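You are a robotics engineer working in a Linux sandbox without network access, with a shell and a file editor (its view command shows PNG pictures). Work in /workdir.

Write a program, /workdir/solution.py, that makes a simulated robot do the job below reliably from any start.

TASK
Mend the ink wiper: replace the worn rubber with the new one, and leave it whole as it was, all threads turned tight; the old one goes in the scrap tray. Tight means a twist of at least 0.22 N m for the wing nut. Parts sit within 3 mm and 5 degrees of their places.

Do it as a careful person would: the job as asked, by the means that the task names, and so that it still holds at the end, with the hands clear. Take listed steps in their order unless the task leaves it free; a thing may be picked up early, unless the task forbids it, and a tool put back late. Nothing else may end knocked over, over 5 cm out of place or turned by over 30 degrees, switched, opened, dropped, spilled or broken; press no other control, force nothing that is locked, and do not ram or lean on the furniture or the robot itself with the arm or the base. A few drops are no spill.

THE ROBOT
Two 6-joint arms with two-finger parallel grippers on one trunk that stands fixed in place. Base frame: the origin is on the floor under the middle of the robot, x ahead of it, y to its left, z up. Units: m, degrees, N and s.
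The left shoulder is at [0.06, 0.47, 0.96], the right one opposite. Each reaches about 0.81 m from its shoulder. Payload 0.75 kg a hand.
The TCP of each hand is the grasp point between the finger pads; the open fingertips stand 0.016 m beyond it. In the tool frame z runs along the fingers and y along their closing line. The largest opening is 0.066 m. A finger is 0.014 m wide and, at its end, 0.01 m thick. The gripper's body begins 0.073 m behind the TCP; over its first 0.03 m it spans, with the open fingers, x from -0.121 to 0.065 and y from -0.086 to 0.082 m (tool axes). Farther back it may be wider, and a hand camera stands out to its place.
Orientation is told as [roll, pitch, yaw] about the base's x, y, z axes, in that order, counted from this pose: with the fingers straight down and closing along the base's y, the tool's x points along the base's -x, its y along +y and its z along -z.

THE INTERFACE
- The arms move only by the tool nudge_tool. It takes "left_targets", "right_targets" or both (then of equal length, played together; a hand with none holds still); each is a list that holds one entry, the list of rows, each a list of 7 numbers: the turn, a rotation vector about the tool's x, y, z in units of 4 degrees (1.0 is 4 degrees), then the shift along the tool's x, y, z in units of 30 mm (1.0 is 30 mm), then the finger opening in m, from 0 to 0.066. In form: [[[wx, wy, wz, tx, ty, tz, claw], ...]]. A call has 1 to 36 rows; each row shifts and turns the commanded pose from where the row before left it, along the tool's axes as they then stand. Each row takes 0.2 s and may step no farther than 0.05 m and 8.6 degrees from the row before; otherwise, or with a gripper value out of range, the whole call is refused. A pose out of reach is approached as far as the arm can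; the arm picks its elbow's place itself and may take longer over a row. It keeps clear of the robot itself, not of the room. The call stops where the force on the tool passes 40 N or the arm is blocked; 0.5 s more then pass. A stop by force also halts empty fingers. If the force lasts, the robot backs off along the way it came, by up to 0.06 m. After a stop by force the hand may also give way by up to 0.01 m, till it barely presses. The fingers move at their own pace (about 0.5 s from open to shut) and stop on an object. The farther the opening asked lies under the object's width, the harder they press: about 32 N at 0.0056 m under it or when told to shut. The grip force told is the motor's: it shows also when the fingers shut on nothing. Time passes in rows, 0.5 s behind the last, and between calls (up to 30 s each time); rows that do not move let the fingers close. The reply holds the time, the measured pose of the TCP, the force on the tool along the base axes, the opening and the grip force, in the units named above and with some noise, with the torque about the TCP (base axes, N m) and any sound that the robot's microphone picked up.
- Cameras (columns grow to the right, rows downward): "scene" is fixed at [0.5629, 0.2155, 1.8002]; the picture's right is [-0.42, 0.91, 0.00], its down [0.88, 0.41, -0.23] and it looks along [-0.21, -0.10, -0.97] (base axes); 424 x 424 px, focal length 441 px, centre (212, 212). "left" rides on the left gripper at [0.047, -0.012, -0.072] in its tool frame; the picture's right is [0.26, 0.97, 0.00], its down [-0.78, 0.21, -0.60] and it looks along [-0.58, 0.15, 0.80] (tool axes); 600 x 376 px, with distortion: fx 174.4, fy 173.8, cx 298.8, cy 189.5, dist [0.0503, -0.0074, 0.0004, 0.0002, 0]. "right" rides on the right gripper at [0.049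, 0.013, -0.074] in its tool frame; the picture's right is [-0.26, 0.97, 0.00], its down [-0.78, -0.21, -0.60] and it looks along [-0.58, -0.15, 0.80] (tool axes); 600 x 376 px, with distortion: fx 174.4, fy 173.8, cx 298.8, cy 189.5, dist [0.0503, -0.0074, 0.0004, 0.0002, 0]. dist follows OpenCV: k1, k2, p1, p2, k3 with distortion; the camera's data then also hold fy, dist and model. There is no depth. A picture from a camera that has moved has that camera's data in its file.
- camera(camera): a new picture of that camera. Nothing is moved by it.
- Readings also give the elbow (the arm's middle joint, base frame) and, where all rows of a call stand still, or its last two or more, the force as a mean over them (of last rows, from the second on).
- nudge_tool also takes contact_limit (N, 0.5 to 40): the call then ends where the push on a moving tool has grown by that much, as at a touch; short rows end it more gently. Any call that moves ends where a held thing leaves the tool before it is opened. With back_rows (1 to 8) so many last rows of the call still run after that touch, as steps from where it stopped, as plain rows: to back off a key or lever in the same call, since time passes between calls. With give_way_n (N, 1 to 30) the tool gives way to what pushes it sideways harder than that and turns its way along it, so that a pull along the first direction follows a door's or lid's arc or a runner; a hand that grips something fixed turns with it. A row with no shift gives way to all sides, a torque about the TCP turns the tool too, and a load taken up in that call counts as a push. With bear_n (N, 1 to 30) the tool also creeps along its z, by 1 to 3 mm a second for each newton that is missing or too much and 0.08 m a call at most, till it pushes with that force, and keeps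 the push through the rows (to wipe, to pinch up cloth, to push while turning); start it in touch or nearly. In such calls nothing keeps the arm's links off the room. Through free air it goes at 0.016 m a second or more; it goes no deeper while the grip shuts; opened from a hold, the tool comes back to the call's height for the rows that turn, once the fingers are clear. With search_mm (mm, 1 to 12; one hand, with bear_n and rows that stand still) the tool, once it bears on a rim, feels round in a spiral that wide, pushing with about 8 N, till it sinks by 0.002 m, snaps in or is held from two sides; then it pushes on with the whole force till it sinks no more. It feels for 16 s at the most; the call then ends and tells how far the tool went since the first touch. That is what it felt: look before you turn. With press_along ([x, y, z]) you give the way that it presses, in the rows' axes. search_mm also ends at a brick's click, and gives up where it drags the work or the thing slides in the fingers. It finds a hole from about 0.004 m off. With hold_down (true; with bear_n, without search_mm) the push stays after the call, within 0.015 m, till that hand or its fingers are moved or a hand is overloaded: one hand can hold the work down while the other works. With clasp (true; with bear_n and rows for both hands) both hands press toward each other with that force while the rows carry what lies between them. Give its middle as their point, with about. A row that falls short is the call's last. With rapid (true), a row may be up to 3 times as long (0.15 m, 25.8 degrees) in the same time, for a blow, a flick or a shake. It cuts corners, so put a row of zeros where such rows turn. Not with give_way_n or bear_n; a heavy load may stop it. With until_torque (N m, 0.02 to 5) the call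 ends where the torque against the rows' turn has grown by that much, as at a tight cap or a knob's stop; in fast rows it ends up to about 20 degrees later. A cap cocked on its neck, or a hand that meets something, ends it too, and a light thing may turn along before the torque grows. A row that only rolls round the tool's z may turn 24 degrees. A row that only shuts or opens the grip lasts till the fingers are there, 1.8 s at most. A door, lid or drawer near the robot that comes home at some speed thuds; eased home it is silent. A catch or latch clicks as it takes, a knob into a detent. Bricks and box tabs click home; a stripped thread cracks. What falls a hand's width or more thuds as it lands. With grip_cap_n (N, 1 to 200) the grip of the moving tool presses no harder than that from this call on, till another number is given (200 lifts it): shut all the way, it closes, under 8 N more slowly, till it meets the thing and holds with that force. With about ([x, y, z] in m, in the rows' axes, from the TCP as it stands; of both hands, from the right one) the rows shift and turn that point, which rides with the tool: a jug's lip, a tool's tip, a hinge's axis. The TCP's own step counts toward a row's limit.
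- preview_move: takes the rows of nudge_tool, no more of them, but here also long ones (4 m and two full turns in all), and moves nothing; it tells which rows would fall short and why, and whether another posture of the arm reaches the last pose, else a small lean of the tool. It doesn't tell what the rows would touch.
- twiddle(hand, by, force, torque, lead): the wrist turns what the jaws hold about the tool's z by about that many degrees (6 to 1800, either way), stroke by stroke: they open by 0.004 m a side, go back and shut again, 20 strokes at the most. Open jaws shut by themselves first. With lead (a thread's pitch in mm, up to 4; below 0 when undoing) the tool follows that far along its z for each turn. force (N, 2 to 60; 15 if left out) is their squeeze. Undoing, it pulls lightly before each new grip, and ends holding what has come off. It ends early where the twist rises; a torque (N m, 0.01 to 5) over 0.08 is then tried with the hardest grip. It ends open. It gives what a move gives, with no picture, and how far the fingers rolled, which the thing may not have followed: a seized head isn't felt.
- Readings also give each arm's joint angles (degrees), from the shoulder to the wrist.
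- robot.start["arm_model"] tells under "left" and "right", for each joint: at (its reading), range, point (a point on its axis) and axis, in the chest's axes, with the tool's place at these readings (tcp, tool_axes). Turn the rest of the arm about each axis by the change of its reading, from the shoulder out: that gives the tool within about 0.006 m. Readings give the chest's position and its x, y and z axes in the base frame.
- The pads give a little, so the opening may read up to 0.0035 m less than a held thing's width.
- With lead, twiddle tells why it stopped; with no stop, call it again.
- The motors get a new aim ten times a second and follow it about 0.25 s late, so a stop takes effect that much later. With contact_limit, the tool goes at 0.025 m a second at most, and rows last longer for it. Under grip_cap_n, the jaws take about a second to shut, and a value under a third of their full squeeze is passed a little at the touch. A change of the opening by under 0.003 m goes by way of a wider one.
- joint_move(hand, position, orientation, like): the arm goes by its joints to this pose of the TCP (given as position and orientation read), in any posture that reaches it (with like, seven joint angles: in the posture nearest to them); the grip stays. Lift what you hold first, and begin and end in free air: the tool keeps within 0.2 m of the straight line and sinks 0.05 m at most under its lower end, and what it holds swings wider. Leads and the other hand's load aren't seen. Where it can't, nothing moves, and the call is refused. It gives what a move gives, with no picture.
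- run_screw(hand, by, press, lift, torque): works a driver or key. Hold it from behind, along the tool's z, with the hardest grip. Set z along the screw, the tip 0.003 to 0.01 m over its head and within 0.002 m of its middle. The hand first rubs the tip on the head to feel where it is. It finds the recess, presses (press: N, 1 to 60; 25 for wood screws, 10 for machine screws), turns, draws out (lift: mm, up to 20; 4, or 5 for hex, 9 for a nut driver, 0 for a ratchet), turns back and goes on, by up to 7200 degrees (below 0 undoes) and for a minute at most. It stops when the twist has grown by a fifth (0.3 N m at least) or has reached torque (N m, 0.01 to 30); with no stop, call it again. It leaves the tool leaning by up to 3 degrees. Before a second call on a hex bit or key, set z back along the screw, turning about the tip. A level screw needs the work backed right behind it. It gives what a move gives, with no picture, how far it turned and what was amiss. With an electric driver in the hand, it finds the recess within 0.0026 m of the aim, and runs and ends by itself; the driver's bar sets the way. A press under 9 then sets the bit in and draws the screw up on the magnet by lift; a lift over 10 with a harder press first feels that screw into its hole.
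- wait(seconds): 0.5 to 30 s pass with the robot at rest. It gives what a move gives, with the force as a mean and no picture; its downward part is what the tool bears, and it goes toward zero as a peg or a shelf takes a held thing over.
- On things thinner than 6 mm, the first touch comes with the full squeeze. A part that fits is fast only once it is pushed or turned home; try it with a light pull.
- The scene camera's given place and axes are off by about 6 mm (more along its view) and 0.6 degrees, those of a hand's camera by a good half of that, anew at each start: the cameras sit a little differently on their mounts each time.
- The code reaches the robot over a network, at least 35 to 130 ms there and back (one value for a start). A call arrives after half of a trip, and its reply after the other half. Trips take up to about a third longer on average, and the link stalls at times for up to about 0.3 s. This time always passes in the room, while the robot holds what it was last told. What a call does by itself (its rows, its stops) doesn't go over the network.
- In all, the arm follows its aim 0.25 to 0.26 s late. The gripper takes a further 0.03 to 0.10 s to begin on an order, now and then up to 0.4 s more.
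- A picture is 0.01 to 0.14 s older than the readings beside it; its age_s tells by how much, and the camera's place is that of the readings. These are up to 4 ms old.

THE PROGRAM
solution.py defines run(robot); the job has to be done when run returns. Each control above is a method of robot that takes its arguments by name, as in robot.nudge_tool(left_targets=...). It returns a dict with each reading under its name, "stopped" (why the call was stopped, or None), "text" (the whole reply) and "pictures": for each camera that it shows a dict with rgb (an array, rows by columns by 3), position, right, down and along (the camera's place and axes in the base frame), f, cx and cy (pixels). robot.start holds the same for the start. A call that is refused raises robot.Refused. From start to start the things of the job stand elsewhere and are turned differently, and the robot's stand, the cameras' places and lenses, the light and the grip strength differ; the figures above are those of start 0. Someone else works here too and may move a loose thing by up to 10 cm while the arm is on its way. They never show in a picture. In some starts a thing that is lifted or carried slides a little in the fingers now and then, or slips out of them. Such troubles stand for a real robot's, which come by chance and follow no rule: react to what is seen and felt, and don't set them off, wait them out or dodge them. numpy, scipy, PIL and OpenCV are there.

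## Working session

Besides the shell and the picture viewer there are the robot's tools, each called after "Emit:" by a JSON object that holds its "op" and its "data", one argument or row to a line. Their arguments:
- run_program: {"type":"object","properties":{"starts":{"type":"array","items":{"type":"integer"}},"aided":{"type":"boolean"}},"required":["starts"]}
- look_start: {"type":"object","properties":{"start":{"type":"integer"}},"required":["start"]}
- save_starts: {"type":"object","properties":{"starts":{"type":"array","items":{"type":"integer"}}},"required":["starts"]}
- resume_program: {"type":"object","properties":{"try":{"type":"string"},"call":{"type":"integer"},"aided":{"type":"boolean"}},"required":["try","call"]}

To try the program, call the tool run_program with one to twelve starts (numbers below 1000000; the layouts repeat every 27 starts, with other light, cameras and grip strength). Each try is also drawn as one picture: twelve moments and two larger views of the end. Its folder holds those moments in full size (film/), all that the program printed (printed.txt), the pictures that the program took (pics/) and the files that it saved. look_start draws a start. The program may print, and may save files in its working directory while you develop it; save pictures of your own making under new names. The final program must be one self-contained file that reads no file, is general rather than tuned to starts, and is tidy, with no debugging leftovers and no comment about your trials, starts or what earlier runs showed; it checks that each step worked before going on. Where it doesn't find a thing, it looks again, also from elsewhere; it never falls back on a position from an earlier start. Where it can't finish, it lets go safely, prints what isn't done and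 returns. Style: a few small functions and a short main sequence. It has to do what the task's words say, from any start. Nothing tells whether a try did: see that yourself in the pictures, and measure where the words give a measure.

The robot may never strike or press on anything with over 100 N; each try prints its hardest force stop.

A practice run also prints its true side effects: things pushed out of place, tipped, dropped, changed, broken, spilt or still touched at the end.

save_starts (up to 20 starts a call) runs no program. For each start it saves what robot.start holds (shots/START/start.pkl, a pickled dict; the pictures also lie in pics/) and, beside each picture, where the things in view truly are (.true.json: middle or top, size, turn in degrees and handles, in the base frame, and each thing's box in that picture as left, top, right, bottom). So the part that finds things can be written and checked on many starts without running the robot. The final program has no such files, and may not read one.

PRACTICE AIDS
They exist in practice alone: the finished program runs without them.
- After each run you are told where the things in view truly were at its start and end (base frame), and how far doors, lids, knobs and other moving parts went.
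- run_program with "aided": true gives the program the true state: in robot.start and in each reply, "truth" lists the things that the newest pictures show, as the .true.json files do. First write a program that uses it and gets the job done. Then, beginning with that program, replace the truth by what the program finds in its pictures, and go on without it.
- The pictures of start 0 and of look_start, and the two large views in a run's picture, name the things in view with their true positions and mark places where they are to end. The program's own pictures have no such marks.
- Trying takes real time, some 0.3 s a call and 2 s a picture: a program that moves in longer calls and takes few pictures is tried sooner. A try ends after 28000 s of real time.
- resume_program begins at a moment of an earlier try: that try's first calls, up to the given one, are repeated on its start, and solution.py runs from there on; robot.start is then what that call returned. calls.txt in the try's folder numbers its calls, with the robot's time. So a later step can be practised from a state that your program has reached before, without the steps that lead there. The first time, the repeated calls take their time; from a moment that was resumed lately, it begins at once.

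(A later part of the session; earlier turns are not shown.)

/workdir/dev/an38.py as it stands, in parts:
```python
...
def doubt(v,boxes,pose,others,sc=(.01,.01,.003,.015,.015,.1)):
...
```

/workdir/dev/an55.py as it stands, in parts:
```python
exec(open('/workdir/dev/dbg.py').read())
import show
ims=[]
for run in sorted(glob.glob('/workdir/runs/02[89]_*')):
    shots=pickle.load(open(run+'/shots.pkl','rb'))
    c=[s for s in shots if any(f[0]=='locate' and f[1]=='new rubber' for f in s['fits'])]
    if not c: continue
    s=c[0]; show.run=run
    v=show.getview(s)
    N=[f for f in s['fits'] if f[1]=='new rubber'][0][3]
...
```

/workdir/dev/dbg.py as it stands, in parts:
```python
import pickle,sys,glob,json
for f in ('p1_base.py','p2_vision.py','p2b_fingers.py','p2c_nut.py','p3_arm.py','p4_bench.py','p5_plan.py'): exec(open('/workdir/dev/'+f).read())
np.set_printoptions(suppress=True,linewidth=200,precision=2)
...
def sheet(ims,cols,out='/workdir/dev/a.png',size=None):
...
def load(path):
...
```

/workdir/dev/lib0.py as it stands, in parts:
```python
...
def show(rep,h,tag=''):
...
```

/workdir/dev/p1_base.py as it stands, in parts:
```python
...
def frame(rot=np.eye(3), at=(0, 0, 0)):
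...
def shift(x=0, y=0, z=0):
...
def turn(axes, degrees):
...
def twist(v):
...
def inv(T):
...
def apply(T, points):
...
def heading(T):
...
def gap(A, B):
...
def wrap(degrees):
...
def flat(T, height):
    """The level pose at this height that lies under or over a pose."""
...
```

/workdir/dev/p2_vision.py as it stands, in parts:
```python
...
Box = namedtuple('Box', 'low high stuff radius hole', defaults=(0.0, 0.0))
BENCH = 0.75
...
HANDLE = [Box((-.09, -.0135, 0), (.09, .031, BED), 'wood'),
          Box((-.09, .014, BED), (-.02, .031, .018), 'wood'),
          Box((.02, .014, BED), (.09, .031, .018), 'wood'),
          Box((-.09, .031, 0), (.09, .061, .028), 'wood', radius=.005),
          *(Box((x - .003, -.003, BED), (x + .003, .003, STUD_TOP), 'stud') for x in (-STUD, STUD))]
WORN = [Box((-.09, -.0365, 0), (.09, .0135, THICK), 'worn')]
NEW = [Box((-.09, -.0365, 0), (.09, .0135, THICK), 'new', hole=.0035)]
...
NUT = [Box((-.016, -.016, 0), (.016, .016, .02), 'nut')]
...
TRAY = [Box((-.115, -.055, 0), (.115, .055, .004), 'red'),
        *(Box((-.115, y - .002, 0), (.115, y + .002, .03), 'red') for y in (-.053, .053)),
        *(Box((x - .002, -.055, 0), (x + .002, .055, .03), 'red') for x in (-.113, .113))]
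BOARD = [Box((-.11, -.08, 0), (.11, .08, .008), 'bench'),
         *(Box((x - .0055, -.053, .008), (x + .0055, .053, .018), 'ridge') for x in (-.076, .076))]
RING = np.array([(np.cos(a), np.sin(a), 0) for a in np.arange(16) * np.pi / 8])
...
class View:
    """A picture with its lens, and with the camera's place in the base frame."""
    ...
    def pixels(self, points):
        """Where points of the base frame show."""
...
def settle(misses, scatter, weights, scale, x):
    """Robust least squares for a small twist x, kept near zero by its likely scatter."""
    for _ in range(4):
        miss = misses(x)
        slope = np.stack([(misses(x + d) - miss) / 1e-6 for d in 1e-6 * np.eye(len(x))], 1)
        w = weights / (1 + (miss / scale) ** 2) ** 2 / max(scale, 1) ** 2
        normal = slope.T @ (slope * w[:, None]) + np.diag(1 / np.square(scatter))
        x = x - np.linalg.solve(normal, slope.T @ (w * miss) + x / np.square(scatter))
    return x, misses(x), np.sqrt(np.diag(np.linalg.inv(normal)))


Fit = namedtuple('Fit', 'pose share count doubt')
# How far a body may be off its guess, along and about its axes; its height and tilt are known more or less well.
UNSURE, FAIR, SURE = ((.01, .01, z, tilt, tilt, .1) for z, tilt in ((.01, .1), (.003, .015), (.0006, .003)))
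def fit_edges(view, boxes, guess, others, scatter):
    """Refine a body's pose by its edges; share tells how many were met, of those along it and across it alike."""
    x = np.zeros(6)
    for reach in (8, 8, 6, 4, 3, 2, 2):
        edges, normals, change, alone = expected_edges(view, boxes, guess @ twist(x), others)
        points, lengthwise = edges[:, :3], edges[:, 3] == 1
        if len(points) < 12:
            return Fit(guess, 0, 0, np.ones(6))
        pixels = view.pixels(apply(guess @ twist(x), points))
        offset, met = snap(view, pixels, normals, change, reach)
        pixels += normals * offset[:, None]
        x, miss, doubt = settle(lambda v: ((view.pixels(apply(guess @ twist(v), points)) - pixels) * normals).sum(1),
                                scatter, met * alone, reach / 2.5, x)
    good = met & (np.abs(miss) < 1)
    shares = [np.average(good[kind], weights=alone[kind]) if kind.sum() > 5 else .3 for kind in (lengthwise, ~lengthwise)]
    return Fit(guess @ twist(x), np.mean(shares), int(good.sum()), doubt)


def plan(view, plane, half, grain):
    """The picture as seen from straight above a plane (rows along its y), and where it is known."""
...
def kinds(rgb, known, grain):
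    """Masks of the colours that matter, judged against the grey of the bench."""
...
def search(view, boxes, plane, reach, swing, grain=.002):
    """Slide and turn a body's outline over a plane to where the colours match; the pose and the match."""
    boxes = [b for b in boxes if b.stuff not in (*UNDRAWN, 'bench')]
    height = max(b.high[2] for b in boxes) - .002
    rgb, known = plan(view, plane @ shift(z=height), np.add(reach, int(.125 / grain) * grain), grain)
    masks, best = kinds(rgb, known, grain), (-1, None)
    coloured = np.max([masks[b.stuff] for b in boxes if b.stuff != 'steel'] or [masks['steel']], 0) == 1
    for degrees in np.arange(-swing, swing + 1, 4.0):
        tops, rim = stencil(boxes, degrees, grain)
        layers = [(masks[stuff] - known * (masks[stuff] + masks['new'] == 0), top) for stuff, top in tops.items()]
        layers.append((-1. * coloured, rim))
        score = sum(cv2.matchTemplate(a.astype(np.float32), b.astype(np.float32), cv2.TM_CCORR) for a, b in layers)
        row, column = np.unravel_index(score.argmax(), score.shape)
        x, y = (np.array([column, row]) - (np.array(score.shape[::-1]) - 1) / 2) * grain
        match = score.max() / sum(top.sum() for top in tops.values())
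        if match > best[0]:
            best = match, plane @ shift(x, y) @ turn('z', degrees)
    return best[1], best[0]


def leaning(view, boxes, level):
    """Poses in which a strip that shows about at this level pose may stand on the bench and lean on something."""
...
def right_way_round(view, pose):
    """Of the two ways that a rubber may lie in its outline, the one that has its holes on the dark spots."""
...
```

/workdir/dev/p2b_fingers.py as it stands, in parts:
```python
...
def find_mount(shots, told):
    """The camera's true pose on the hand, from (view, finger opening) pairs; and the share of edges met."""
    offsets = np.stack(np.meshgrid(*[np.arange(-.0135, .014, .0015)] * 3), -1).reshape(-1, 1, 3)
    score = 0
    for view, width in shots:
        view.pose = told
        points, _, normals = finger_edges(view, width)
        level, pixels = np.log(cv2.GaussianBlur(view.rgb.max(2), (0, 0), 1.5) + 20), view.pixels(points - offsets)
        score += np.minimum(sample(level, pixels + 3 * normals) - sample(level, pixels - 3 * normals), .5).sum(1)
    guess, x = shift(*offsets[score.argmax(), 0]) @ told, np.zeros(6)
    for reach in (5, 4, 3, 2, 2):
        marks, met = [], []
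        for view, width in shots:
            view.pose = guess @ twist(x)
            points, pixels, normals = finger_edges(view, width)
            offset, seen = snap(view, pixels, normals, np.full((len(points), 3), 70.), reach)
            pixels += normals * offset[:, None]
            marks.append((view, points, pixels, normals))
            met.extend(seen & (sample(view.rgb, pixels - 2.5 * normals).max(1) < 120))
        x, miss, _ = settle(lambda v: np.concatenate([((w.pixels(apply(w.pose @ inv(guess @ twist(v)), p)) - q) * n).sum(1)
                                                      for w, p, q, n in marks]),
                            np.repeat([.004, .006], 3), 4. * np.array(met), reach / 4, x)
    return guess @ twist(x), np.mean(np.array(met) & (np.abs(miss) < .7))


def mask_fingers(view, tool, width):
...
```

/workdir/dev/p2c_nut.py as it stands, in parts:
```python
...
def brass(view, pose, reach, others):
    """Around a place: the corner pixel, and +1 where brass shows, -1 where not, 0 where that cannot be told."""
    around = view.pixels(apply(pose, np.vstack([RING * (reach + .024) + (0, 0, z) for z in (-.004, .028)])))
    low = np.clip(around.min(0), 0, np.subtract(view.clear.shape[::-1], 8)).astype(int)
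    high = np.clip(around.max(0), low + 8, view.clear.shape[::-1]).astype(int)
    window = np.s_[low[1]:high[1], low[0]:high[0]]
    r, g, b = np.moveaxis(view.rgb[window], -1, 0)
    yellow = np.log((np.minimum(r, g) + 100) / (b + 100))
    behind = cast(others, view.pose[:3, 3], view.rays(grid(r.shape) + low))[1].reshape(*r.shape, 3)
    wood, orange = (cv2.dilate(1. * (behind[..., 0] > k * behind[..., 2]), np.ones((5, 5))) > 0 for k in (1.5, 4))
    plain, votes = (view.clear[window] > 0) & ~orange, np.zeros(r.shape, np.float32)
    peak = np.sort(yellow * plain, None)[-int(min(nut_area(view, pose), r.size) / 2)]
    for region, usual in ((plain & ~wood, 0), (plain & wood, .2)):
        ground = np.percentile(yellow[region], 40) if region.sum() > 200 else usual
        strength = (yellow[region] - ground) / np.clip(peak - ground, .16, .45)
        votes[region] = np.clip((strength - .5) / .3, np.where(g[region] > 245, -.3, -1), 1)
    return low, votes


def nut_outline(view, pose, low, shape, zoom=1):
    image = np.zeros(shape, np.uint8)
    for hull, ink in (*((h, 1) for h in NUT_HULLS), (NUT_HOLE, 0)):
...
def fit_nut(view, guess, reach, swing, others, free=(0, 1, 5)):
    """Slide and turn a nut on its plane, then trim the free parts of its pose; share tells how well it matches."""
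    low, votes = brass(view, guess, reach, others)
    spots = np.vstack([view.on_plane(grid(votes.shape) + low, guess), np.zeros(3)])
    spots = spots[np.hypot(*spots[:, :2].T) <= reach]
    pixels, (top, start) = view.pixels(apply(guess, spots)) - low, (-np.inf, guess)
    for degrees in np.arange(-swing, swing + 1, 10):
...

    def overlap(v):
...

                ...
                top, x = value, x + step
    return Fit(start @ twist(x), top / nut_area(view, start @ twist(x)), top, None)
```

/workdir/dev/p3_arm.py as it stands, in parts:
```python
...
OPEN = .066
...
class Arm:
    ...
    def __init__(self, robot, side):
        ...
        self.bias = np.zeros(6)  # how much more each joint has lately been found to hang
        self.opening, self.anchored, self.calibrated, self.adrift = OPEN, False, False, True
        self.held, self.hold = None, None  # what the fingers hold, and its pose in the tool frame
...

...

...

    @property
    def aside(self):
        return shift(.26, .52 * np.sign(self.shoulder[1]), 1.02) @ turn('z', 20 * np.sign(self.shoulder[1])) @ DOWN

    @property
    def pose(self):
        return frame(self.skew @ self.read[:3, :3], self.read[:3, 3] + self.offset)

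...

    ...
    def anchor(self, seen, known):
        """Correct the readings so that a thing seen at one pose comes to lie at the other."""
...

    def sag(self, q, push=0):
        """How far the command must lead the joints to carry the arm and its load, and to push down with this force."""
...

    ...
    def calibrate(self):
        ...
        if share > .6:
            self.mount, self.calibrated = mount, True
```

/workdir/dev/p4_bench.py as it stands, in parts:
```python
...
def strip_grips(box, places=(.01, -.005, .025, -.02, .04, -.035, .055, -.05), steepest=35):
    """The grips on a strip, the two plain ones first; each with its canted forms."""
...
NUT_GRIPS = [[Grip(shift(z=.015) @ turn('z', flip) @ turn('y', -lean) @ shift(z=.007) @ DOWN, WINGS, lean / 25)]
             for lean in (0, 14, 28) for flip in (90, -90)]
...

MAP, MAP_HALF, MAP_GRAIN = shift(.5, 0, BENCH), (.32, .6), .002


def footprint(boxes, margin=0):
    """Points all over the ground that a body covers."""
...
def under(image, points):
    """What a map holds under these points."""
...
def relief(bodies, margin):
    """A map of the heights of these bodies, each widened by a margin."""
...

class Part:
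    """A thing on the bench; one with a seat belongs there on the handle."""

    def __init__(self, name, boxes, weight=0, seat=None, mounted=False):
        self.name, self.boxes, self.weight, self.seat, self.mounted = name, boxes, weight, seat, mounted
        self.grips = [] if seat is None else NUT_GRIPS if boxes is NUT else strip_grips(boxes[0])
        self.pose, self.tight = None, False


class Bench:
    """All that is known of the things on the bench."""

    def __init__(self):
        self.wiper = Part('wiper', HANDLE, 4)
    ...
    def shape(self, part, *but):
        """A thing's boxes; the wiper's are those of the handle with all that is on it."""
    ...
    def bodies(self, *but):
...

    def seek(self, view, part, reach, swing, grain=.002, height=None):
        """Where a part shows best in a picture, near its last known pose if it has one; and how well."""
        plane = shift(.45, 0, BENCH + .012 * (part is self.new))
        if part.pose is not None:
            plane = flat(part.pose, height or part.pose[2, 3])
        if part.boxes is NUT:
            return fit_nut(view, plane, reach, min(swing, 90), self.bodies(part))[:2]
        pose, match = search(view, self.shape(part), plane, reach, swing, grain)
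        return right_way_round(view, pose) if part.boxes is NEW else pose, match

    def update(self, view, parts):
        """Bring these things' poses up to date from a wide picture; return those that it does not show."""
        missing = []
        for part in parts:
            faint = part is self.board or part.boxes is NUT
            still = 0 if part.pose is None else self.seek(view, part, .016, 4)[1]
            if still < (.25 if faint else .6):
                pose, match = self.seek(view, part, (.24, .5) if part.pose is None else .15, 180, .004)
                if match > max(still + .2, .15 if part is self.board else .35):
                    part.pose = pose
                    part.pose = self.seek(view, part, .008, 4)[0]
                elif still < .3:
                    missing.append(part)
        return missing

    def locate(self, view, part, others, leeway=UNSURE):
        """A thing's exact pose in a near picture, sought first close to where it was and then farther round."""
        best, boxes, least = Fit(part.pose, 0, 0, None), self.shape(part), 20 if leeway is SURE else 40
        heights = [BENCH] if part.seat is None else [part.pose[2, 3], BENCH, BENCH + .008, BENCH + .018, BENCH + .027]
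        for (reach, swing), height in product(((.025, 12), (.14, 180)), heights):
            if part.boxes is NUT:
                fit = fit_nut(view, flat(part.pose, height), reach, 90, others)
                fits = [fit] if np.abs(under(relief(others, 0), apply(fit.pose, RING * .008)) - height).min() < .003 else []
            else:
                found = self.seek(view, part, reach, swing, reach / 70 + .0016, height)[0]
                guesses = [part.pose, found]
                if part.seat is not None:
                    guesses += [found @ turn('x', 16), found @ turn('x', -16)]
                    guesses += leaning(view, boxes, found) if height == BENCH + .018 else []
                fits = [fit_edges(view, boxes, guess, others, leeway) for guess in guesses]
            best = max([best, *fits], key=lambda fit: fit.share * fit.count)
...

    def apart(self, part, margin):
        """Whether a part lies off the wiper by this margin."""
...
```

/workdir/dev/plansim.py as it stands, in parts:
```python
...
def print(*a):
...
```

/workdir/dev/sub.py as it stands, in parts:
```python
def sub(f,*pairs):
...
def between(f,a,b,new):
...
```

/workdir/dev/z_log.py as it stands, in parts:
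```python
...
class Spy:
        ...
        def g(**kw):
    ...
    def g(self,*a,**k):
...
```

```bash
cd /workdir/dev; cat >> dbg.py <<'E'
class Run:
    def __init__(s,d):
        s.d=d if d.startswith('/') else glob.glob('/workdir/runs/'+d+'*')[0]; s.S=pickle.load(open(s.d+'/shots.pkl','rb'))
        s.pics=sorted(glob.glob(s.d+'/pics/*_*.png'),key=lambda p:int(p.split('/')[-1].split('_')[0]))
    def view(r,s):
        own=[p for p in r.pics if p.endswith(s['side']+'.png') and not p.split('/')[-1].startswith('000')]
        v=load(own[[x['call'] for x in r.S if x['side']==s['side']].index(s['call'])]); v.pose=s['tool']@s['mount']; mask_fingers(v,s['tool'],s['width']); return v
    def at(r,c): return [x for x in r.S if x['call']==c][0]
def BX(bs): return [Box(*b) for b in bs]
E
sed -i "s/^import show$//; s/shots=pickle.load(open(run+'\/shots.pkl','rb'))/R=Run(run); shots=R.S/; s/s=c\[0\]; show.run=run/s=c[0]/; s/v=show.getview(s)/v=R.view(s)/" an55.py; time python an55.py
```

```text
/028_start32 0.03 0.08 [143. -15.   1.] fit 0.54 161 110 
/028_start33 0.31 0.36 [136. -14.  -3.] fit 0.81 141 110 
/028_start34 0.25 0.28 [ 9. -9.  3.] fit 0.67 155 110 
/028_start39 0.24 0.32 [ -1. -21.  -3.] fit 0.52 210 110 
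/028_start40 0.47 0.49 [ 8. -5.  1.] fit 0.79 164 106 
/029_start55 0.46 0.50 [  7. -12.  -1.] fit 0.63 246 110 
/029_start57 0.28 0.25 [12. -5.  4.] fit 0.60 166 109 
/029_start58 0.40 0.41 [19. -6. -4.] fit 0.48 175 109 
/029_start64 0.39 0.43 [  5. -23.   2.] fit 0.42 145 108 
/029_start68 0.43 0.43 [ 14. -13.   0.] fit 0.62 128 109 
/029_start70 0.42 0.58 [ 6.  4. -3.] fit 0.77 208 110 
/029_start71 0.34 0.47 [ 2. -6.  0.] fit 0.58 198 108 
/029_start74 0.42 0.50 [-9.  7.  0.] fit 0.73 275 108 
/029_start75 0.27 0.37 [ 14. -18.  -1.] fit 0.56 161 112 
/029_start77 0.51 0.66 [ 15. -15.   1.] fit 0.61 212 110 
/029_start78 0.33 0.42 [-12. -13.   1.] fit 0.62 150 109 
/029_start79 0.17 0.21 [ 11. -11.   1.] fit 0.72 156 109 
real	0m2.847s
user	0m2.943s
sys	0m0.088s
```

View /workdir/dev/a.png

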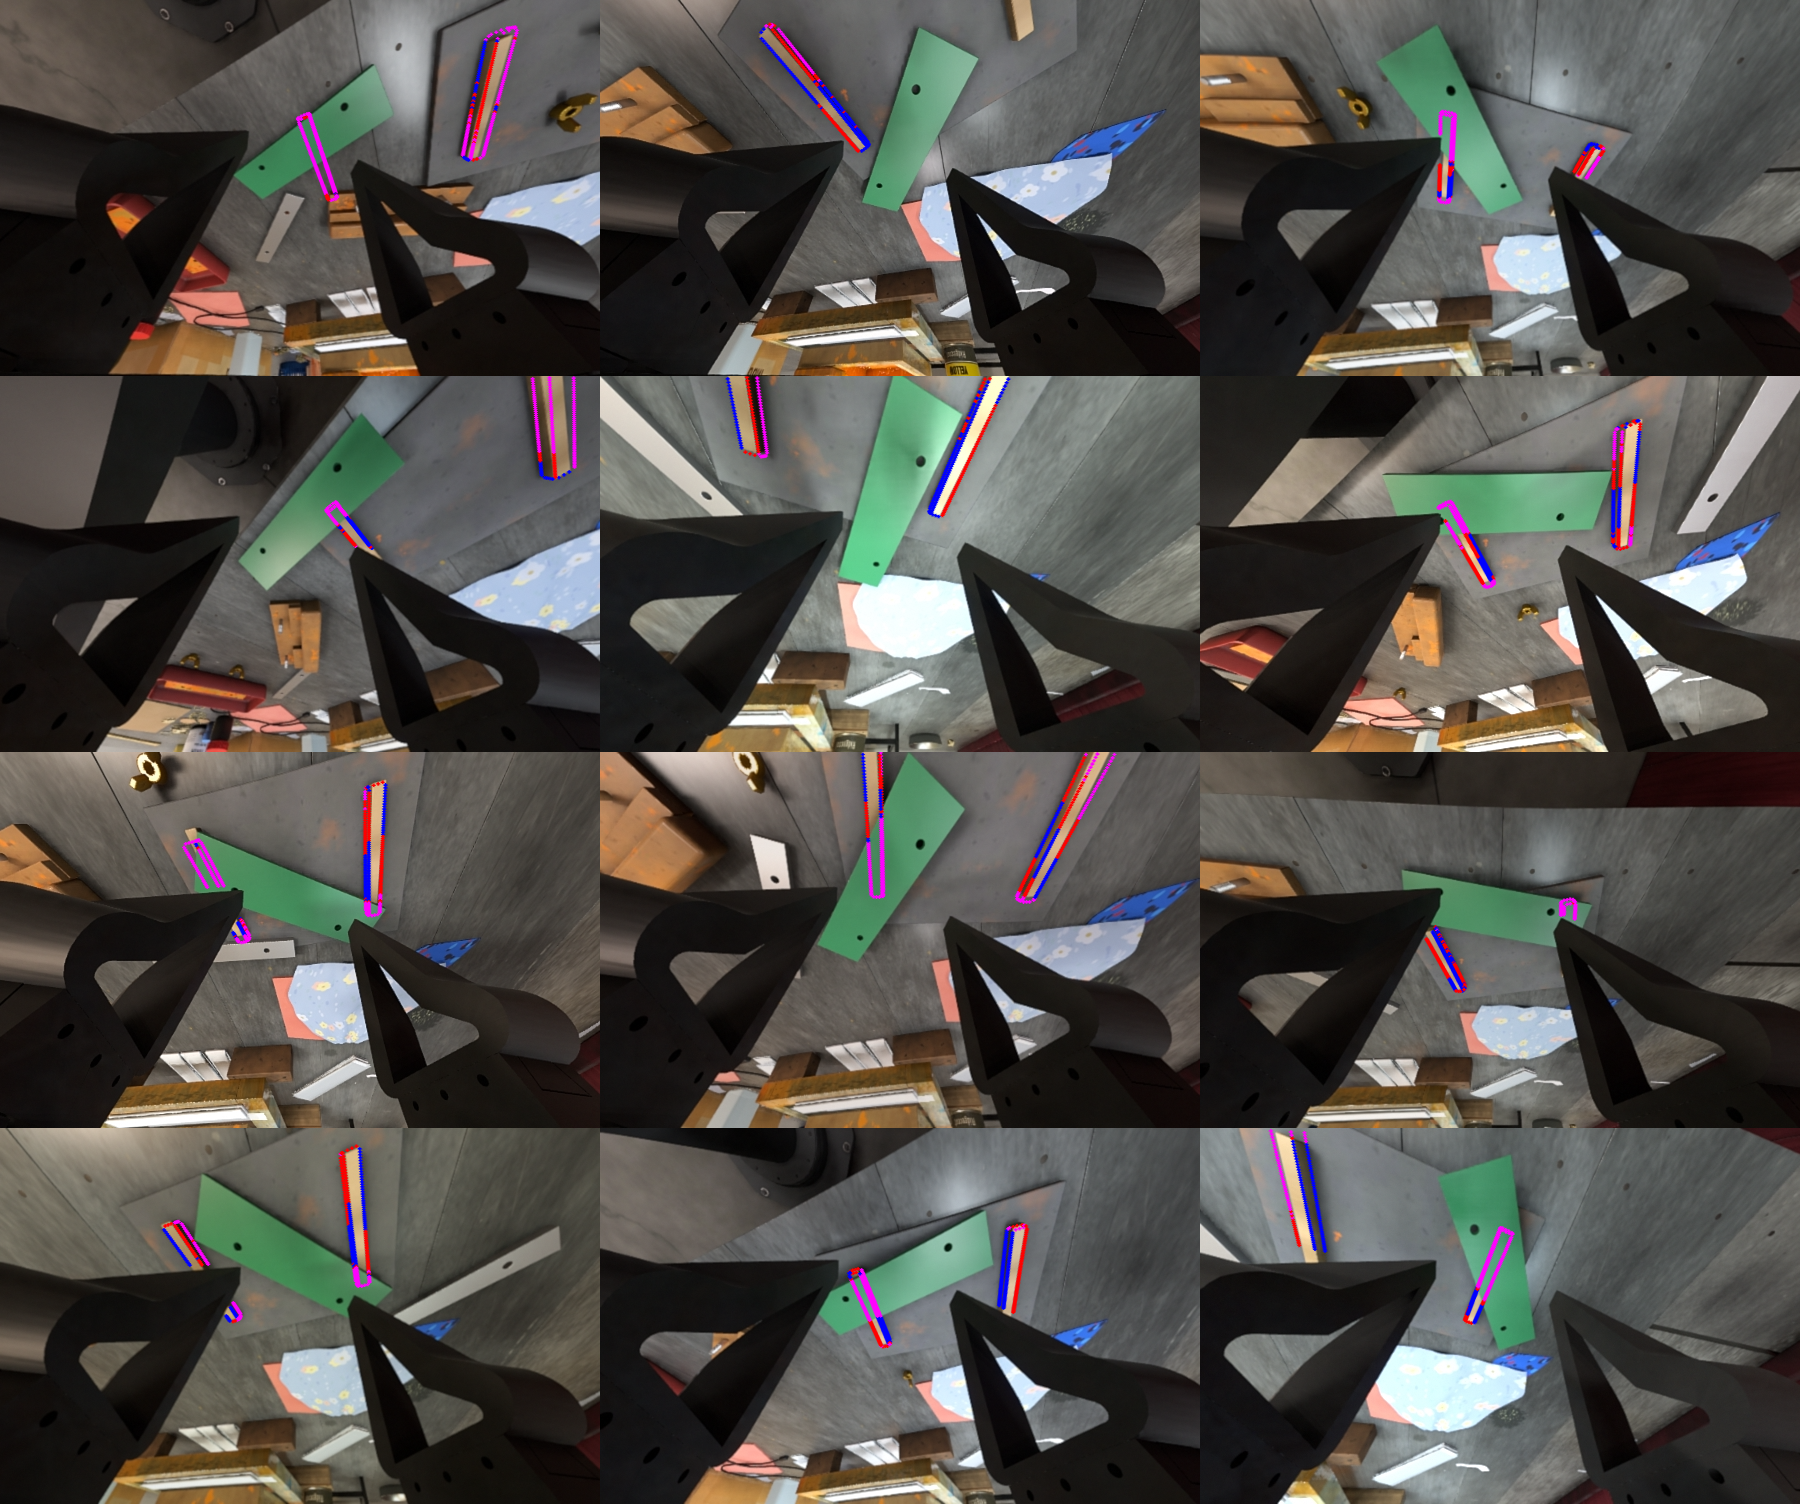

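```bash
cd /workdir/dev; cat > an56.py <<'E'
exec(open('/workdir/dev/dbg.py').read())
items=pickle.load(open('scenes.pkl','rb')); ims=[]
for n,vd,t in items:
    if n not in sys.argv[1:]: continue
    v=View.__new__(View); v.__dict__.update(vd)
    tb=[x for x in t if 'board' in x['name']]
    B=shift(*tb[0]['centre'][:2],BENCH+.016)@turn('z',tb[0]['yaw'])
    rgb,known=plan(v,B,(.25,.12),.002); m=kinds(rgb,known,.002)['ridge']
    ims+=[cv2.resize(np.clip(rgb[...,::-1],0,255).astype(np.uint8),None,fx=2,fy=2),cv2.resize(cv2.cvtColor((m*255).astype(np.uint8),8),None,fx=2,fy=2)]
sheet(ims,4)
E
python an56.py 79 57 55 75 1 46 17 25
```

```text
(no output)
```

View /workdir/dev/a.png

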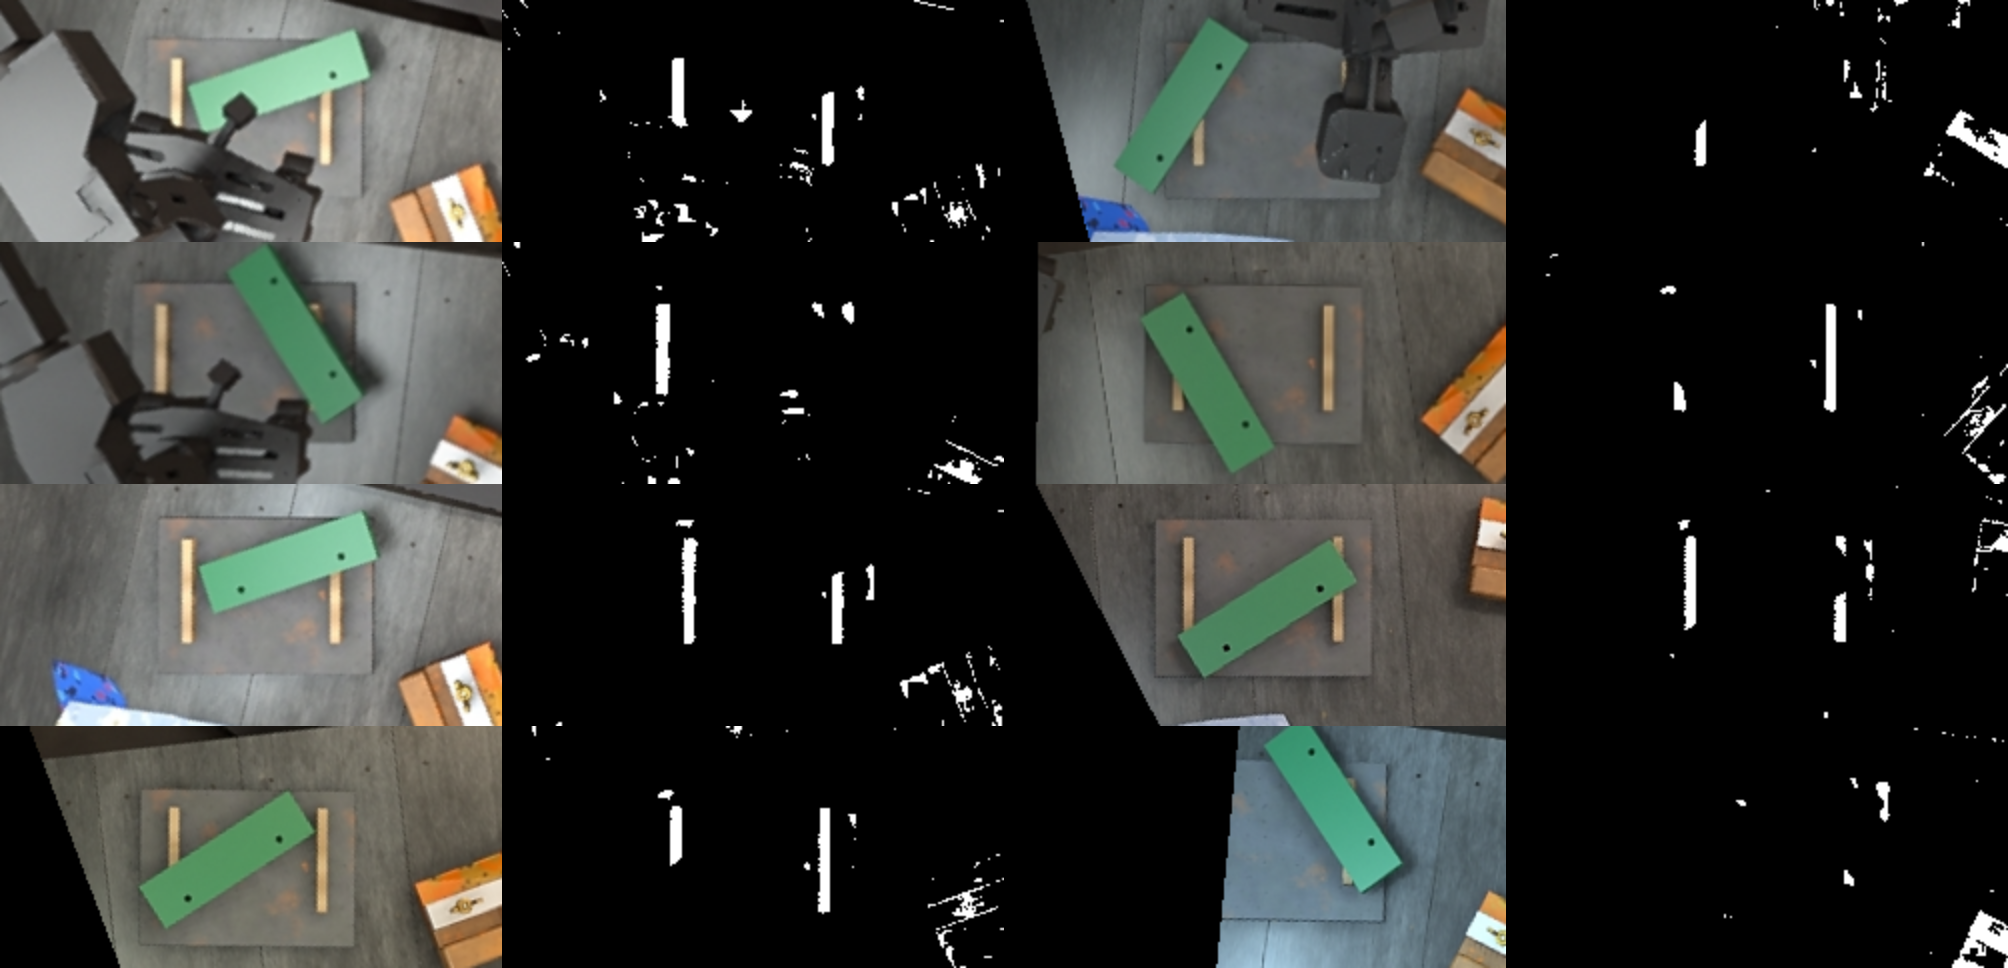

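```bash
cd /workdir/runs; for r in 028_start40 028_start46; do echo == $r; grep -nE "CHAOS|TROUBLE|=====|check_seat" $r/log.txt | cut -c1-170 | tail -22; done; cat ../dev/lg.sh
```

```text
== 028_start40
239: 789 c662  CHAOS drop worn rubber [145.  174.9  80.3   0.1  -1.3  93.6]
240: 793 c666  TROUBLE dropped on purpose
245: 808 c676  check_seat -> False [157.6 176.8  26.7  26.7 -24.4 -83.8] true [160.  175.7  23.  -87. ]t33
264: 861 c722 ===== fit new rubber
269: 872 c728  check_seat -> False [-385.    17.6    7.6   -1.6    0.2   92.4] true [-388.8   19.6   12.    92. ]t0
281: 904 c759  CHAOS drop new rubber [-113.2  -24.8   72.1   -0.7    0.    27.5]
282: 908 c763  TROUBLE dropped on purpose
288: 921 c773  check_seat -> False [-113.6  -36.3   23.3   20.2   -2.7   32.8] true [-111.9  -38.7   24.    32. ]t20
303: 954 c803  CHAOS drop new rubber [-1.4 -9.8 48.9 -0.3  0.1  0.2]
304: 958 c807  TROUBLE dropped on purpose
311: 979 c825  check_seat -> False [ 0.4 -2.2 31.1 56.7  0.4 -0.1] true [-0.1  0.5 23.  -1. ]t57
321:1023 c859  TROUBLE the fingers met something over the new rubber
328:1048 c877  check_seat -> False [-0.3 -1.2 29.6 55.7  0.3  0.1] true [-0.1  0.5 23.  -1. ]t57
339:1104 c923  TROUBLE the fingers did not close on the new rubber
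347:1127 c941  check_seat -> False [ -4.5 132.8   1.5  -0.4   0.    3.2] true [  4.6 -61.4   4.    3. ]t180
359:1161 c971  TROUBLE the wiper is not where it was
367:1166 c976  TROUBLE the wiper is not where it was
375:1186 c993  TROUBLE the new rubber met something on its way down
383:1200 c1007 TROUBLE the wiper is not where it was
390:1210 c1013 TROUBLE the new rubber met something on its way down
398:1223 c1026 TROUBLE the wiper is not where it was
403:1233 c1033 TROUBLE the new rubber met something on its way down
== 028_start46
262:1029 c687  check_seat -> False [-6.4  4.5 28.9 61.7 -5.4 -0.1] true [-0.3  0.5 23.   0. ]t57
268:1046 c691  check_seat -> False [-2.  11.1 33.9 56.3  0.7 -0.1] true [-0.3  0.5 23.   0. ]t57
274:1075 c700  check_seat -> False [ -5.3  -6.3   8.7  -7.7 -92.4 154.2] true [-0.3  0.5 23.   0. ]t57
281:1098 c707  check_seat -> False [ -2.1  -3.6  11.3  -1.  -86.9 157.3] true [-0.3  0.5 23.   0. ]t57
287:1127 c716  check_seat -> False [ 1.6  9.2 33.5 54.8  3.7 -0.1] true [-0.3  0.5 23.   0. ]t57
293:1156 c725  check_seat -> False [ 2.4  8.1 31.  53.   4.6 -1.5] true [-0.3  0.5 23.   0. ]t57
299:1185 c734  check_seat -> False [ 0.3  8.2 34.6 55.9  2.   0.1] true [-0.3  0.5 23.   0. ]t57
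307:1217 c748  check_seat -> False [  -2.    -2.9   15.     1.2   86.9 -157.6] true [-0.3  0.5 23.   0. ]t57
313:1246 c757  check_seat -> False [  1.9  -2.6   3.7   0.6 -56.4 170.7] true [-0.3  0.5 23.   0. ]t57
319:1274 c766  TROUBLE the worn rubber is not where it was
324:1289 c775  check_seat -> False [ 1.9 55.2 20.  -2.   0.5 -0.1] true [-0.3  0.5 23.   0. ]t57
330:1316 c784  TROUBLE the worn rubber is not where it was
335:1332 c793  TROUBLE the worn rubber is not where it was
340:1348 c802  TROUBLE the worn rubber is not where it was
345:1364 c811  check_seat -> False [ -3.4  -1.2  16.7   1.6 -83.3 159. ] true [-0.3  0.5 23.   0. ]t57
351:1393 c820  check_seat -> False [  1.9  -2.7   3.8   1.1 -56.6 170.8] true [-0.3  0.5 23.   0. ]t57
357:1421 c829  check_seat -> False [ 1.3 56.4 19.3 -2.3  0.5 -0.1] true [-0.3  0.5 23.   0. ]t57
363:1447 c838  check_seat -> False [-19.6  11.9  22.3  48.3  -8.8   1.9] true [-0.3  0.5 23.   0. ]t57
369:1466 c842  check_seat -> False [ -1.5   4.7  25.    1.2 -91.2 154.8] true [-0.3  0.5 23.   0. ]t57
373:1480 c846  TROUBLE the worn rubber is not where it was
378:1498 c856  check_seat -> False [ -2.4   4.9  25.5  -0.6 -93.4 153.4] true [-0.3  0.5 23.   0. ]t57
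382:1514 c860  TROUBLE the worn rubber is not where it was
#!/bin/bash
# usage: lg.sh run_start from to [width] [exclude-regex]
awk '{$1=$1};1' /workdir/runs/$1/log.txt | sed -E 's/ d\[[^]]*\]//; s/ b\[[^]]*\]//; s/ +/ /g; s/\[ /[/g; s/ \]/]/g; s/\.([] ])/\1/g' | cut -d' ' -f2- | awk -v a=$2 -v b=$3 '{c=substr($1,2)+0} c>=a && c<=b' | grep -vE "${5:-XXXX}" | cut -c1-${4:-150}
```

```bash
cd /workdir/dev; cat > an57.py <<'E'
exec(open('/workdir/dev/dbg.py').read())
items=pickle.load(open('scenes.pkl','rb'))
for n,v,t in items[:27]:
    d={x['name']:x for x in t}
    def near(name,boxes,dy=0):
        if name not in d: return np.nan
        return apply(shift(*d[name]['centre'])@turn('z',d[name]['yaw'])@shift(y=dy),footprint(boxes))[:,0].min()*1000
    w,tr,b,nw=near('wiper handle',HANDLE+WORN,-.02375),near('scrap tray',TRAY),near('spares board',BOARD),near('new rubber',NEW,.0115)
    print(n,np.round([w,tr,b,nw]),'loss',round(max(0,min(w,tr)-b) if b==b else -1),'wiper',np.round(np.array(d['wiper handle']['centre'][:2])*1000),'tray',np.round(np.array(d['scrap tray']['centre'][:2])*1000))
E
python an57.py
```

```text
0 [429. 397. 331. 323.] loss 66 wiper [492.  48.] tray [ 466. -150.]
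1 [324. 270. 230. 220.] loss 40 wiper [432.  18.] tray [ 351. -257.]
2 [393. 409. 350. 437.] loss 43 wiper [485.  14.] tray [ 481. -182.]
3 [325. 351. 316. 355.] loss 9 wiper [406.  33.] tray [ 430. -169.]
4 [327. 373. 350. 390.] loss 0 wiper [408.  33.] tray [ 443. -182.]
5 [505. 450. 401. 399.] loss 49 wiper [568. 133.] tray [ 515. -120.]
6 [388. 314. 270. 371.] loss 44 wiper [454.  28.] tray [ 410. -228.]
7 [424. 533. 440. 417.] loss 0 wiper [503.  75.] tray [590. -94.]
8 [329. 277. 253. 342.] loss 24 wiper [434. -41.] tray [ 338. -272.]
9 [418. 497. 465. 498.] loss 0 wiper [522.  55.] tray [ 578. -169.]
10 [339. 398. 351. 348.] loss 0 wiper [404. 165.] tray [465. -55.]
11 [434. 443. 382. 388.] loss 52 wiper [521.  87.] tray [ 522. -165.]
12 [328. 344. 282. 261.] loss 46 wiper [435. -47.] tray [ 416. -328.]
13 [382. 457. 373. 449.] loss 9 wiper [461.  78.] tray [ 540. -128.]
14 [341. 409.  nan 360.] loss -1 wiper [432.  -8.] tray [ 478. -192.]
15 [393. 344. 278. 343.] loss 66 wiper [476. -76.] tray [ 430. -280.]
16 [316. 325. 289. 310.] loss 27 wiper [423.  38.] tray [ 410. -178.]
17 [403. 381. 363. 357.] loss 18 wiper [496. 107.] tray [ 467. -146.]
18 [347. 313. 313. 309.] loss 0 wiper [ 426. -118.] tray [ 399. -327.]
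19 [351. 323. 294. 306.] loss 29 wiper [455.  79.] tray [ 399. -182.]
20 [373. 341. 271. 299.] loss 70 wiper [433.  79.] tray [ 398. -176.]
21 [428. 376. 342. 362.] loss 34 wiper [508. -63.] tray [ 462. -297.]
22 [378. 378. 346. 483.] loss 31 wiper [464.  40.] tray [ 476. -223.]
23 [324. 391. 338. 427.] loss 0 wiper [ 431. -103.] tray [ 454. -328.]
24 [418. 325. 281. 351.] loss 44 wiper [483.  70.] tray [ 408. -184.]
25 [457. 402. 340. 310.] loss 62 wiper [543. 116.] tray [ 465. -125.]
26 [408. 360. 281. 355.] loss 80 wiper [ 505. -136.] tray [ 429. -320.]
```

```bash
cd /workdir/dev; cat sub.py; cat > e30.py <<'E'
from sub import *
sub('p2_vision.py',
 ("for degrees in np.arange(-swing, swing + 1, 4.0):","for degrees in np.arange(-swing, swing + .5, min(swing / 4, 4)):"))
sub('p2c_nut.py',
 ("""        votes[region] = np.clip((strength - .5) / .3, np.where(g[region] > 245, -.3, -1), 1)
    return low, votes
""","""        votes[region] = np.clip((strength - .5) / .3, np.where(g[region] > 245, -.3, -1), 1)
    size = int(.011 * view.focal[0] / gap(view.pose, pose)) * 2 + 1  # a patch that this disc fits into is no nut
    disc = cv2.getStructuringElement(cv2.MORPH_ELLIPSE, (size, size))
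    votes[cv2.dilate(cv2.erode(np.uint8(votes > 0), disc, borderValue=0), disc, iterations=2) > 0] = -.3
    return low, votes
"""))
sub('p3_arm.py',
 ("self.opening, self.anchored, self.calibrated, self.adrift = OPEN, False, False, True","self.opening, self.adrift = OPEN, True"),
 ("""    @property
    def pose(self):""","""    @property
    def stowed(self):
        return gap(self.pose, self.aside) < .05

    @property
    def pose(self):"""),
 ("""    def sag(self""","""    def level(self, seen):
        \"\"\"Correct the readings' tilt and height by a thing that lies flat on the bench, and give its pose by them.\"\"\"
        tool, tilt = shift(*self.pose[:3, 3]), frame((flat(seen, 0) @ inv(seen))[:3, :3])
        known = flat(tool @ tilt @ inv(tool) @ seen, BENCH)
        self.anchor(seen, known)
        return known

    def sag(self"""),
 ("            self.mount, self.calibrated = mount, True","            self.mount = mount"))
between('p4_bench.py','class Part:','class Bench:','''class Part:
    """A thing on the bench; one with a seat belongs there on the handle."""

    def __init__(self, name, boxes, weight=0, seat=None, mounted=False):
        self.name, self.boxes, self.weight, self.seat, self.mounted = name, boxes, weight, seat, mounted
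        self.grips = [] if seat is None else NUT_GRIPS if boxes is NUT else strip_grips(boxes[0])
        self.leeway = FAIR if seat is None else UNSURE
        # The share at which a fit will do, and that at which it leaves no doubt.
        self.fair, self.plain = (.5, .7) if seat is None else (.35, .45) if boxes is NUT else (.5, .88)
        self.pose, self.lost = None, not mounted and boxes is not BOARD


''')
between('p4_bench.py','    def seek(','    def apart(','''    def seek(self, view, part, reach, swing, grain=.002, height=None):
        """Where a thing shows best in a picture, near its last known pose if it has one; and how well."""
        plane = shift(.45, 0, BENCH + .012 * (part is self.new))
        if part.pose is not None:
            plane = flat(part.pose, height or part.pose[2, 3])
        pose, match = search(view, self.shape(part), plane, reach, swing if part is self.wiper else min(swing, 92), grain)
        return right_way_round(view, pose) if part.boxes is NEW else pose, match

    def update(self, view, parts):
        """Bring these things' poses up to date from a wide picture; return those that it does not show."""
        missing = []
        for part in parts:
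            still = 0 if part.pose is None else self.seek(view, part, .016, 4)[1]
            if still < .6:
                pose, match = self.seek(view, part, WHOLE_BENCH if part.pose is None else .2, 180, .004)
                if match > max(still + .2, .35):
                    part.pose, part.lost = pose, False
                    part.pose = self.seek(view, part, .008, 4)[0]
                elif still < .3:
                    missing.append(part)
        return missing

    def find_board(self, view):
        """The board shows only by its ridges, which may be hidden; it is likeliest to lie under the new rubber."""
        found = []
        for plane, reach, likely in ((shift(*self.new.pose[:2, 3], BENCH), .13, .15), (MAP, WHOLE_BENCH, 0)):
            pose, match = search(view, BOARD, search(view, BOARD, plane, reach, 92, .004)[0], .008, 4)
            found.append((match + likely, pose))
        return max(found, key=lambda pair: pair[0])[1]

    def refit(self, view, part, pose, others, leeway):
        if part.boxes is NUT:
            return fit_nut(view, pose, .004, 20, others)
        return fit_edges(view, self.shape(part), pose, others, leeway)

    def locate(self, view, part, others, leeway, ranges=(NEAR,)):
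        """The best fit of a thing in a near picture; it is sought in ever wider ranges till one leaves no doubt."""
        best, least = Fit(part.pose, 0, 0), 20 if leeway is SURE else 40
        heights = [BENCH] if part.seat is None else [part.pose[2, 3], BENCH, BENCH + .008, BENCH + .018, BENCH + .027]
        for (reach, swing), height in product(ranges, heights):
            if part.boxes is NUT:
                fit = fit_nut(view, flat(part.pose, height), reach, 90, others)
                fits = [fit] if np.abs(under(relief(others, 0), apply(fit.pose, RING * .008)) - height).min() < .003 else []
            else:
                found = self.seek(view, part, reach, swing, min(reach / 70 + .0016, .004), height)[0]
                guesses = [part.pose, found]
                if part.seat is not None:
                    guesses += [found @ turn('x', 16), found @ turn('x', -16)]
                    guesses += leaning(view, part.boxes, found) if height == BENCH + .018 else []
                fits = [self.refit(view, part, guess, others, leeway) for guess in guesses]
            best = max([best, *(fit for fit in fits if fit.count > least)], key=lambda fit: fit.share * fit.count)
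            if best.share > part.plain:
                break
        return best

    def chart(self, view):
        """Mark what is neither bare bench nor a known thing; the things as first found tell how near the bench comes."""
        if self.board.pose is None:
            self.board.pose = self.find_board(view)
            self.edge = min(apply(p.pose, footprint(p.boxes))[:, 0].min() for p in (self.wiper, self.tray, self.board))
        rgb, known = plan(view, MAP, MAP_HALF, MAP_GRAIN)
        level = rgb.mean(-1)
        tint = rgb / (level[..., None] + 30)
        odd = np.ptp(tint - np.median(tint[known], 0), axis=-1) > .2
        odd |= level < .6 * cv2.medianBlur(np.clip(level, 0, 255).astype(np.uint8), 41)
        self.clutter = ~known | ((cv2.blur(1. * odd, (5, 5)) > .35) & (relief(self.bodies(), .02) == BENCH))

''')
sub('p4_bench.py',("MAP, MAP_HALF, MAP_GRAIN = shift(.5, 0, BENCH), (.32, .6), .002\n","""MAP, MAP_HALF, MAP_GRAIN = shift(.5, 0, BENCH), (.32, .6), .002
WHOLE_BENCH = .24, .5
NEAR, FAR, FARTHEST = (.025, 12), (.14, 180), (.28, 180)  # how far and by how many degrees a thing is sought
"""))
sub('p2_vision.py',("Fit = namedtuple('Fit', 'pose share count doubt')","Fit = namedtuple('Fit', 'pose share count')"),
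 ("return Fit(guess, 0, 0, np.ones(6))","return Fit(guess, 0, 0)"),
 ("x, miss, doubt = settle(lambda v: ((view.pixels(apply(guess @ twist(v), points)) - pixels) * normals).sum(1),\n                                scatter,","x, miss = settle(lambda v: ((view.pixels(apply(guess @ twist(v), points)) - pixels) * normals).sum(1),\n                         scatter,"),
 (", int(good.sum()), doubt)",", int(good.sum()))"),
 ("return x, misses(x), np.sqrt(np.diag(np.linalg.inv(normal)))","return x, misses(x)"))
sub('p2c_nut.py',(", top, None)",", top)"))
sub('p2b_fingers.py',("""        x, miss, _ = settle(lambda v: np.concatenate([((w.pixels(apply(w.pose @ inv(guess @ twist(v)), p)) - q) * n).sum(1)
                                                      for w, p, q, n in marks]),
                            np.repeat(""","""        x, miss = settle(lambda v: np.concatenate([((w.pixels(apply(w.pose @ inv(guess @ twist(v)), p)) - q) * n).sum(1)
                                                   for w, p, q, n in marks]),
                         np.repeat("""))
E
python e30.py; cat > an58.py <<'E'
exec(open('/workdir/dev/dbg.py').read())
items=pickle.load(open('scenes.pkl','rb'))
for n,vd,t in items[27:]:
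    v=View.__new__(View); v.__dict__.update(vd)
    b=Bench(); m=b.update(v,[b.wiper,b.tray,b.new]); d={x['name']:x for x in t}
    out=[]
    for p,name,dy in ((b.wiper,'wiper handle',-.02375),(b.tray,'scrap tray',0),(b.new,'new rubber',.0115),(b.board,'spares board',0)):
        if p is b.board: p.pose=b.find_board(v)
        if name in d and p.pose is not None:
            T=shift(*d[name]['centre'])@turn('z',d[name]['yaw'])@shift(y=dy); e=np.r_[(p.pose-T)[:2,3]*1000,wrap(heading(p.pose)-heading(T))]
            if not dy: e[2]=(e[2]+90)%180-90
            out.append(str(e.round(0)))
    print(n,*out,[p.name for p in m])
E
python an58.py
```

```text
def sub(f,*pairs):
    s=open(f).read()
    for a,b in pairs:
        assert s.count(a)>=1,(f,a)
        s=s.replace(a,b)
    open(f,'w').write(s)
def between(f,a,b,new):
    s=open(f).read(); i=s.index(a); j=s.index(b,i) if b else len(s)
    open(f,'w').write(s[:i]+new+s[j:])
32 [-2.  8.  0.] [  1.  10. -89.] [-5.  6.  1.] [-15.  20.   1.] []
33 [-2. 12.  0.] [ -3.  14. -89.] [-3. 11. -1.] [-11.  10.   1.] []
34 [-5.  2.  0.] [ -6.   2. -90.] [-8.  3. -2.] [-12.   2.   1.] []
38 [-7.  5.  0.] [ -8.   3. -90.] [-6.  4. -1.] [-14.   8.   0.] []
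39 [-11.   6.   1.] [-12.   8.  89.] [-11.   2.   1.] [-16.   3.   1.] []
40 [ 6. -4.  1.] [ 8. -3. 89.] [-0. -6.  0.] [-6. -5.  1.] []
46 [1. 2. 0.] [  0.   4. -90.] [ 2.  2. -2.] [-4.  1. -1.] []
49 [10.  1. -1.] [  8.   2. -90.] [11.  2.  0.] [2. 4. 0.] []
55 [-9. -5.  1.] [ -7.  -3. -89.] [-8. -9.  0.] [-16.  -9.   1.] []
57 [-6. -7. -1.] [ -7.  -8. -90.] [-9. -9. -1.] [-13. -10.   1.] []
58 [ -3. -17.  -1.] [ -3. -16. -90.] [ -2. -14.   0.] [ -9. -16.  -2.] []
64 [-12. -10.   1.] [-13.  -9. -89.] [-15. -10.   1.] [-22. -10.   0.] []
68 [ -4. -17.  -1.] [ -6. -26.  88.] [ -0. -18.   1.] []
70 [ 9. -6.  1.] [  8.  -6. -90.] [ 5. -6. -2.] [ 1. -5.  1.] []
71 [-8. -7.  1.] [ -7.  -5. -90.] [-12.  -6.  -4.] [-17.  -5.   0.] []
74 [15.  7.  1.] [ 16.   6. -90.] [14.  8. -1.] [ 6. 10.  0.] []
75 [22. 11.  0.] [ 25.  15. -90.] [21.  5.  1.] [14.  6.  2.] []
77 [ -9. -11.   1.] [ -8. -10. -90.] [-12. -13.  -1.] [-21. -11.  -1.] []
78 [-1. 17. -1.] [ -2.  16. -90.] [-3. 17.  0.] [-14.  22.   1.] []
79 [ -7. -16.   1.] [ -3. -19. -89.] [-13. -18.   0.] [  0.  -9. -11.] []
```

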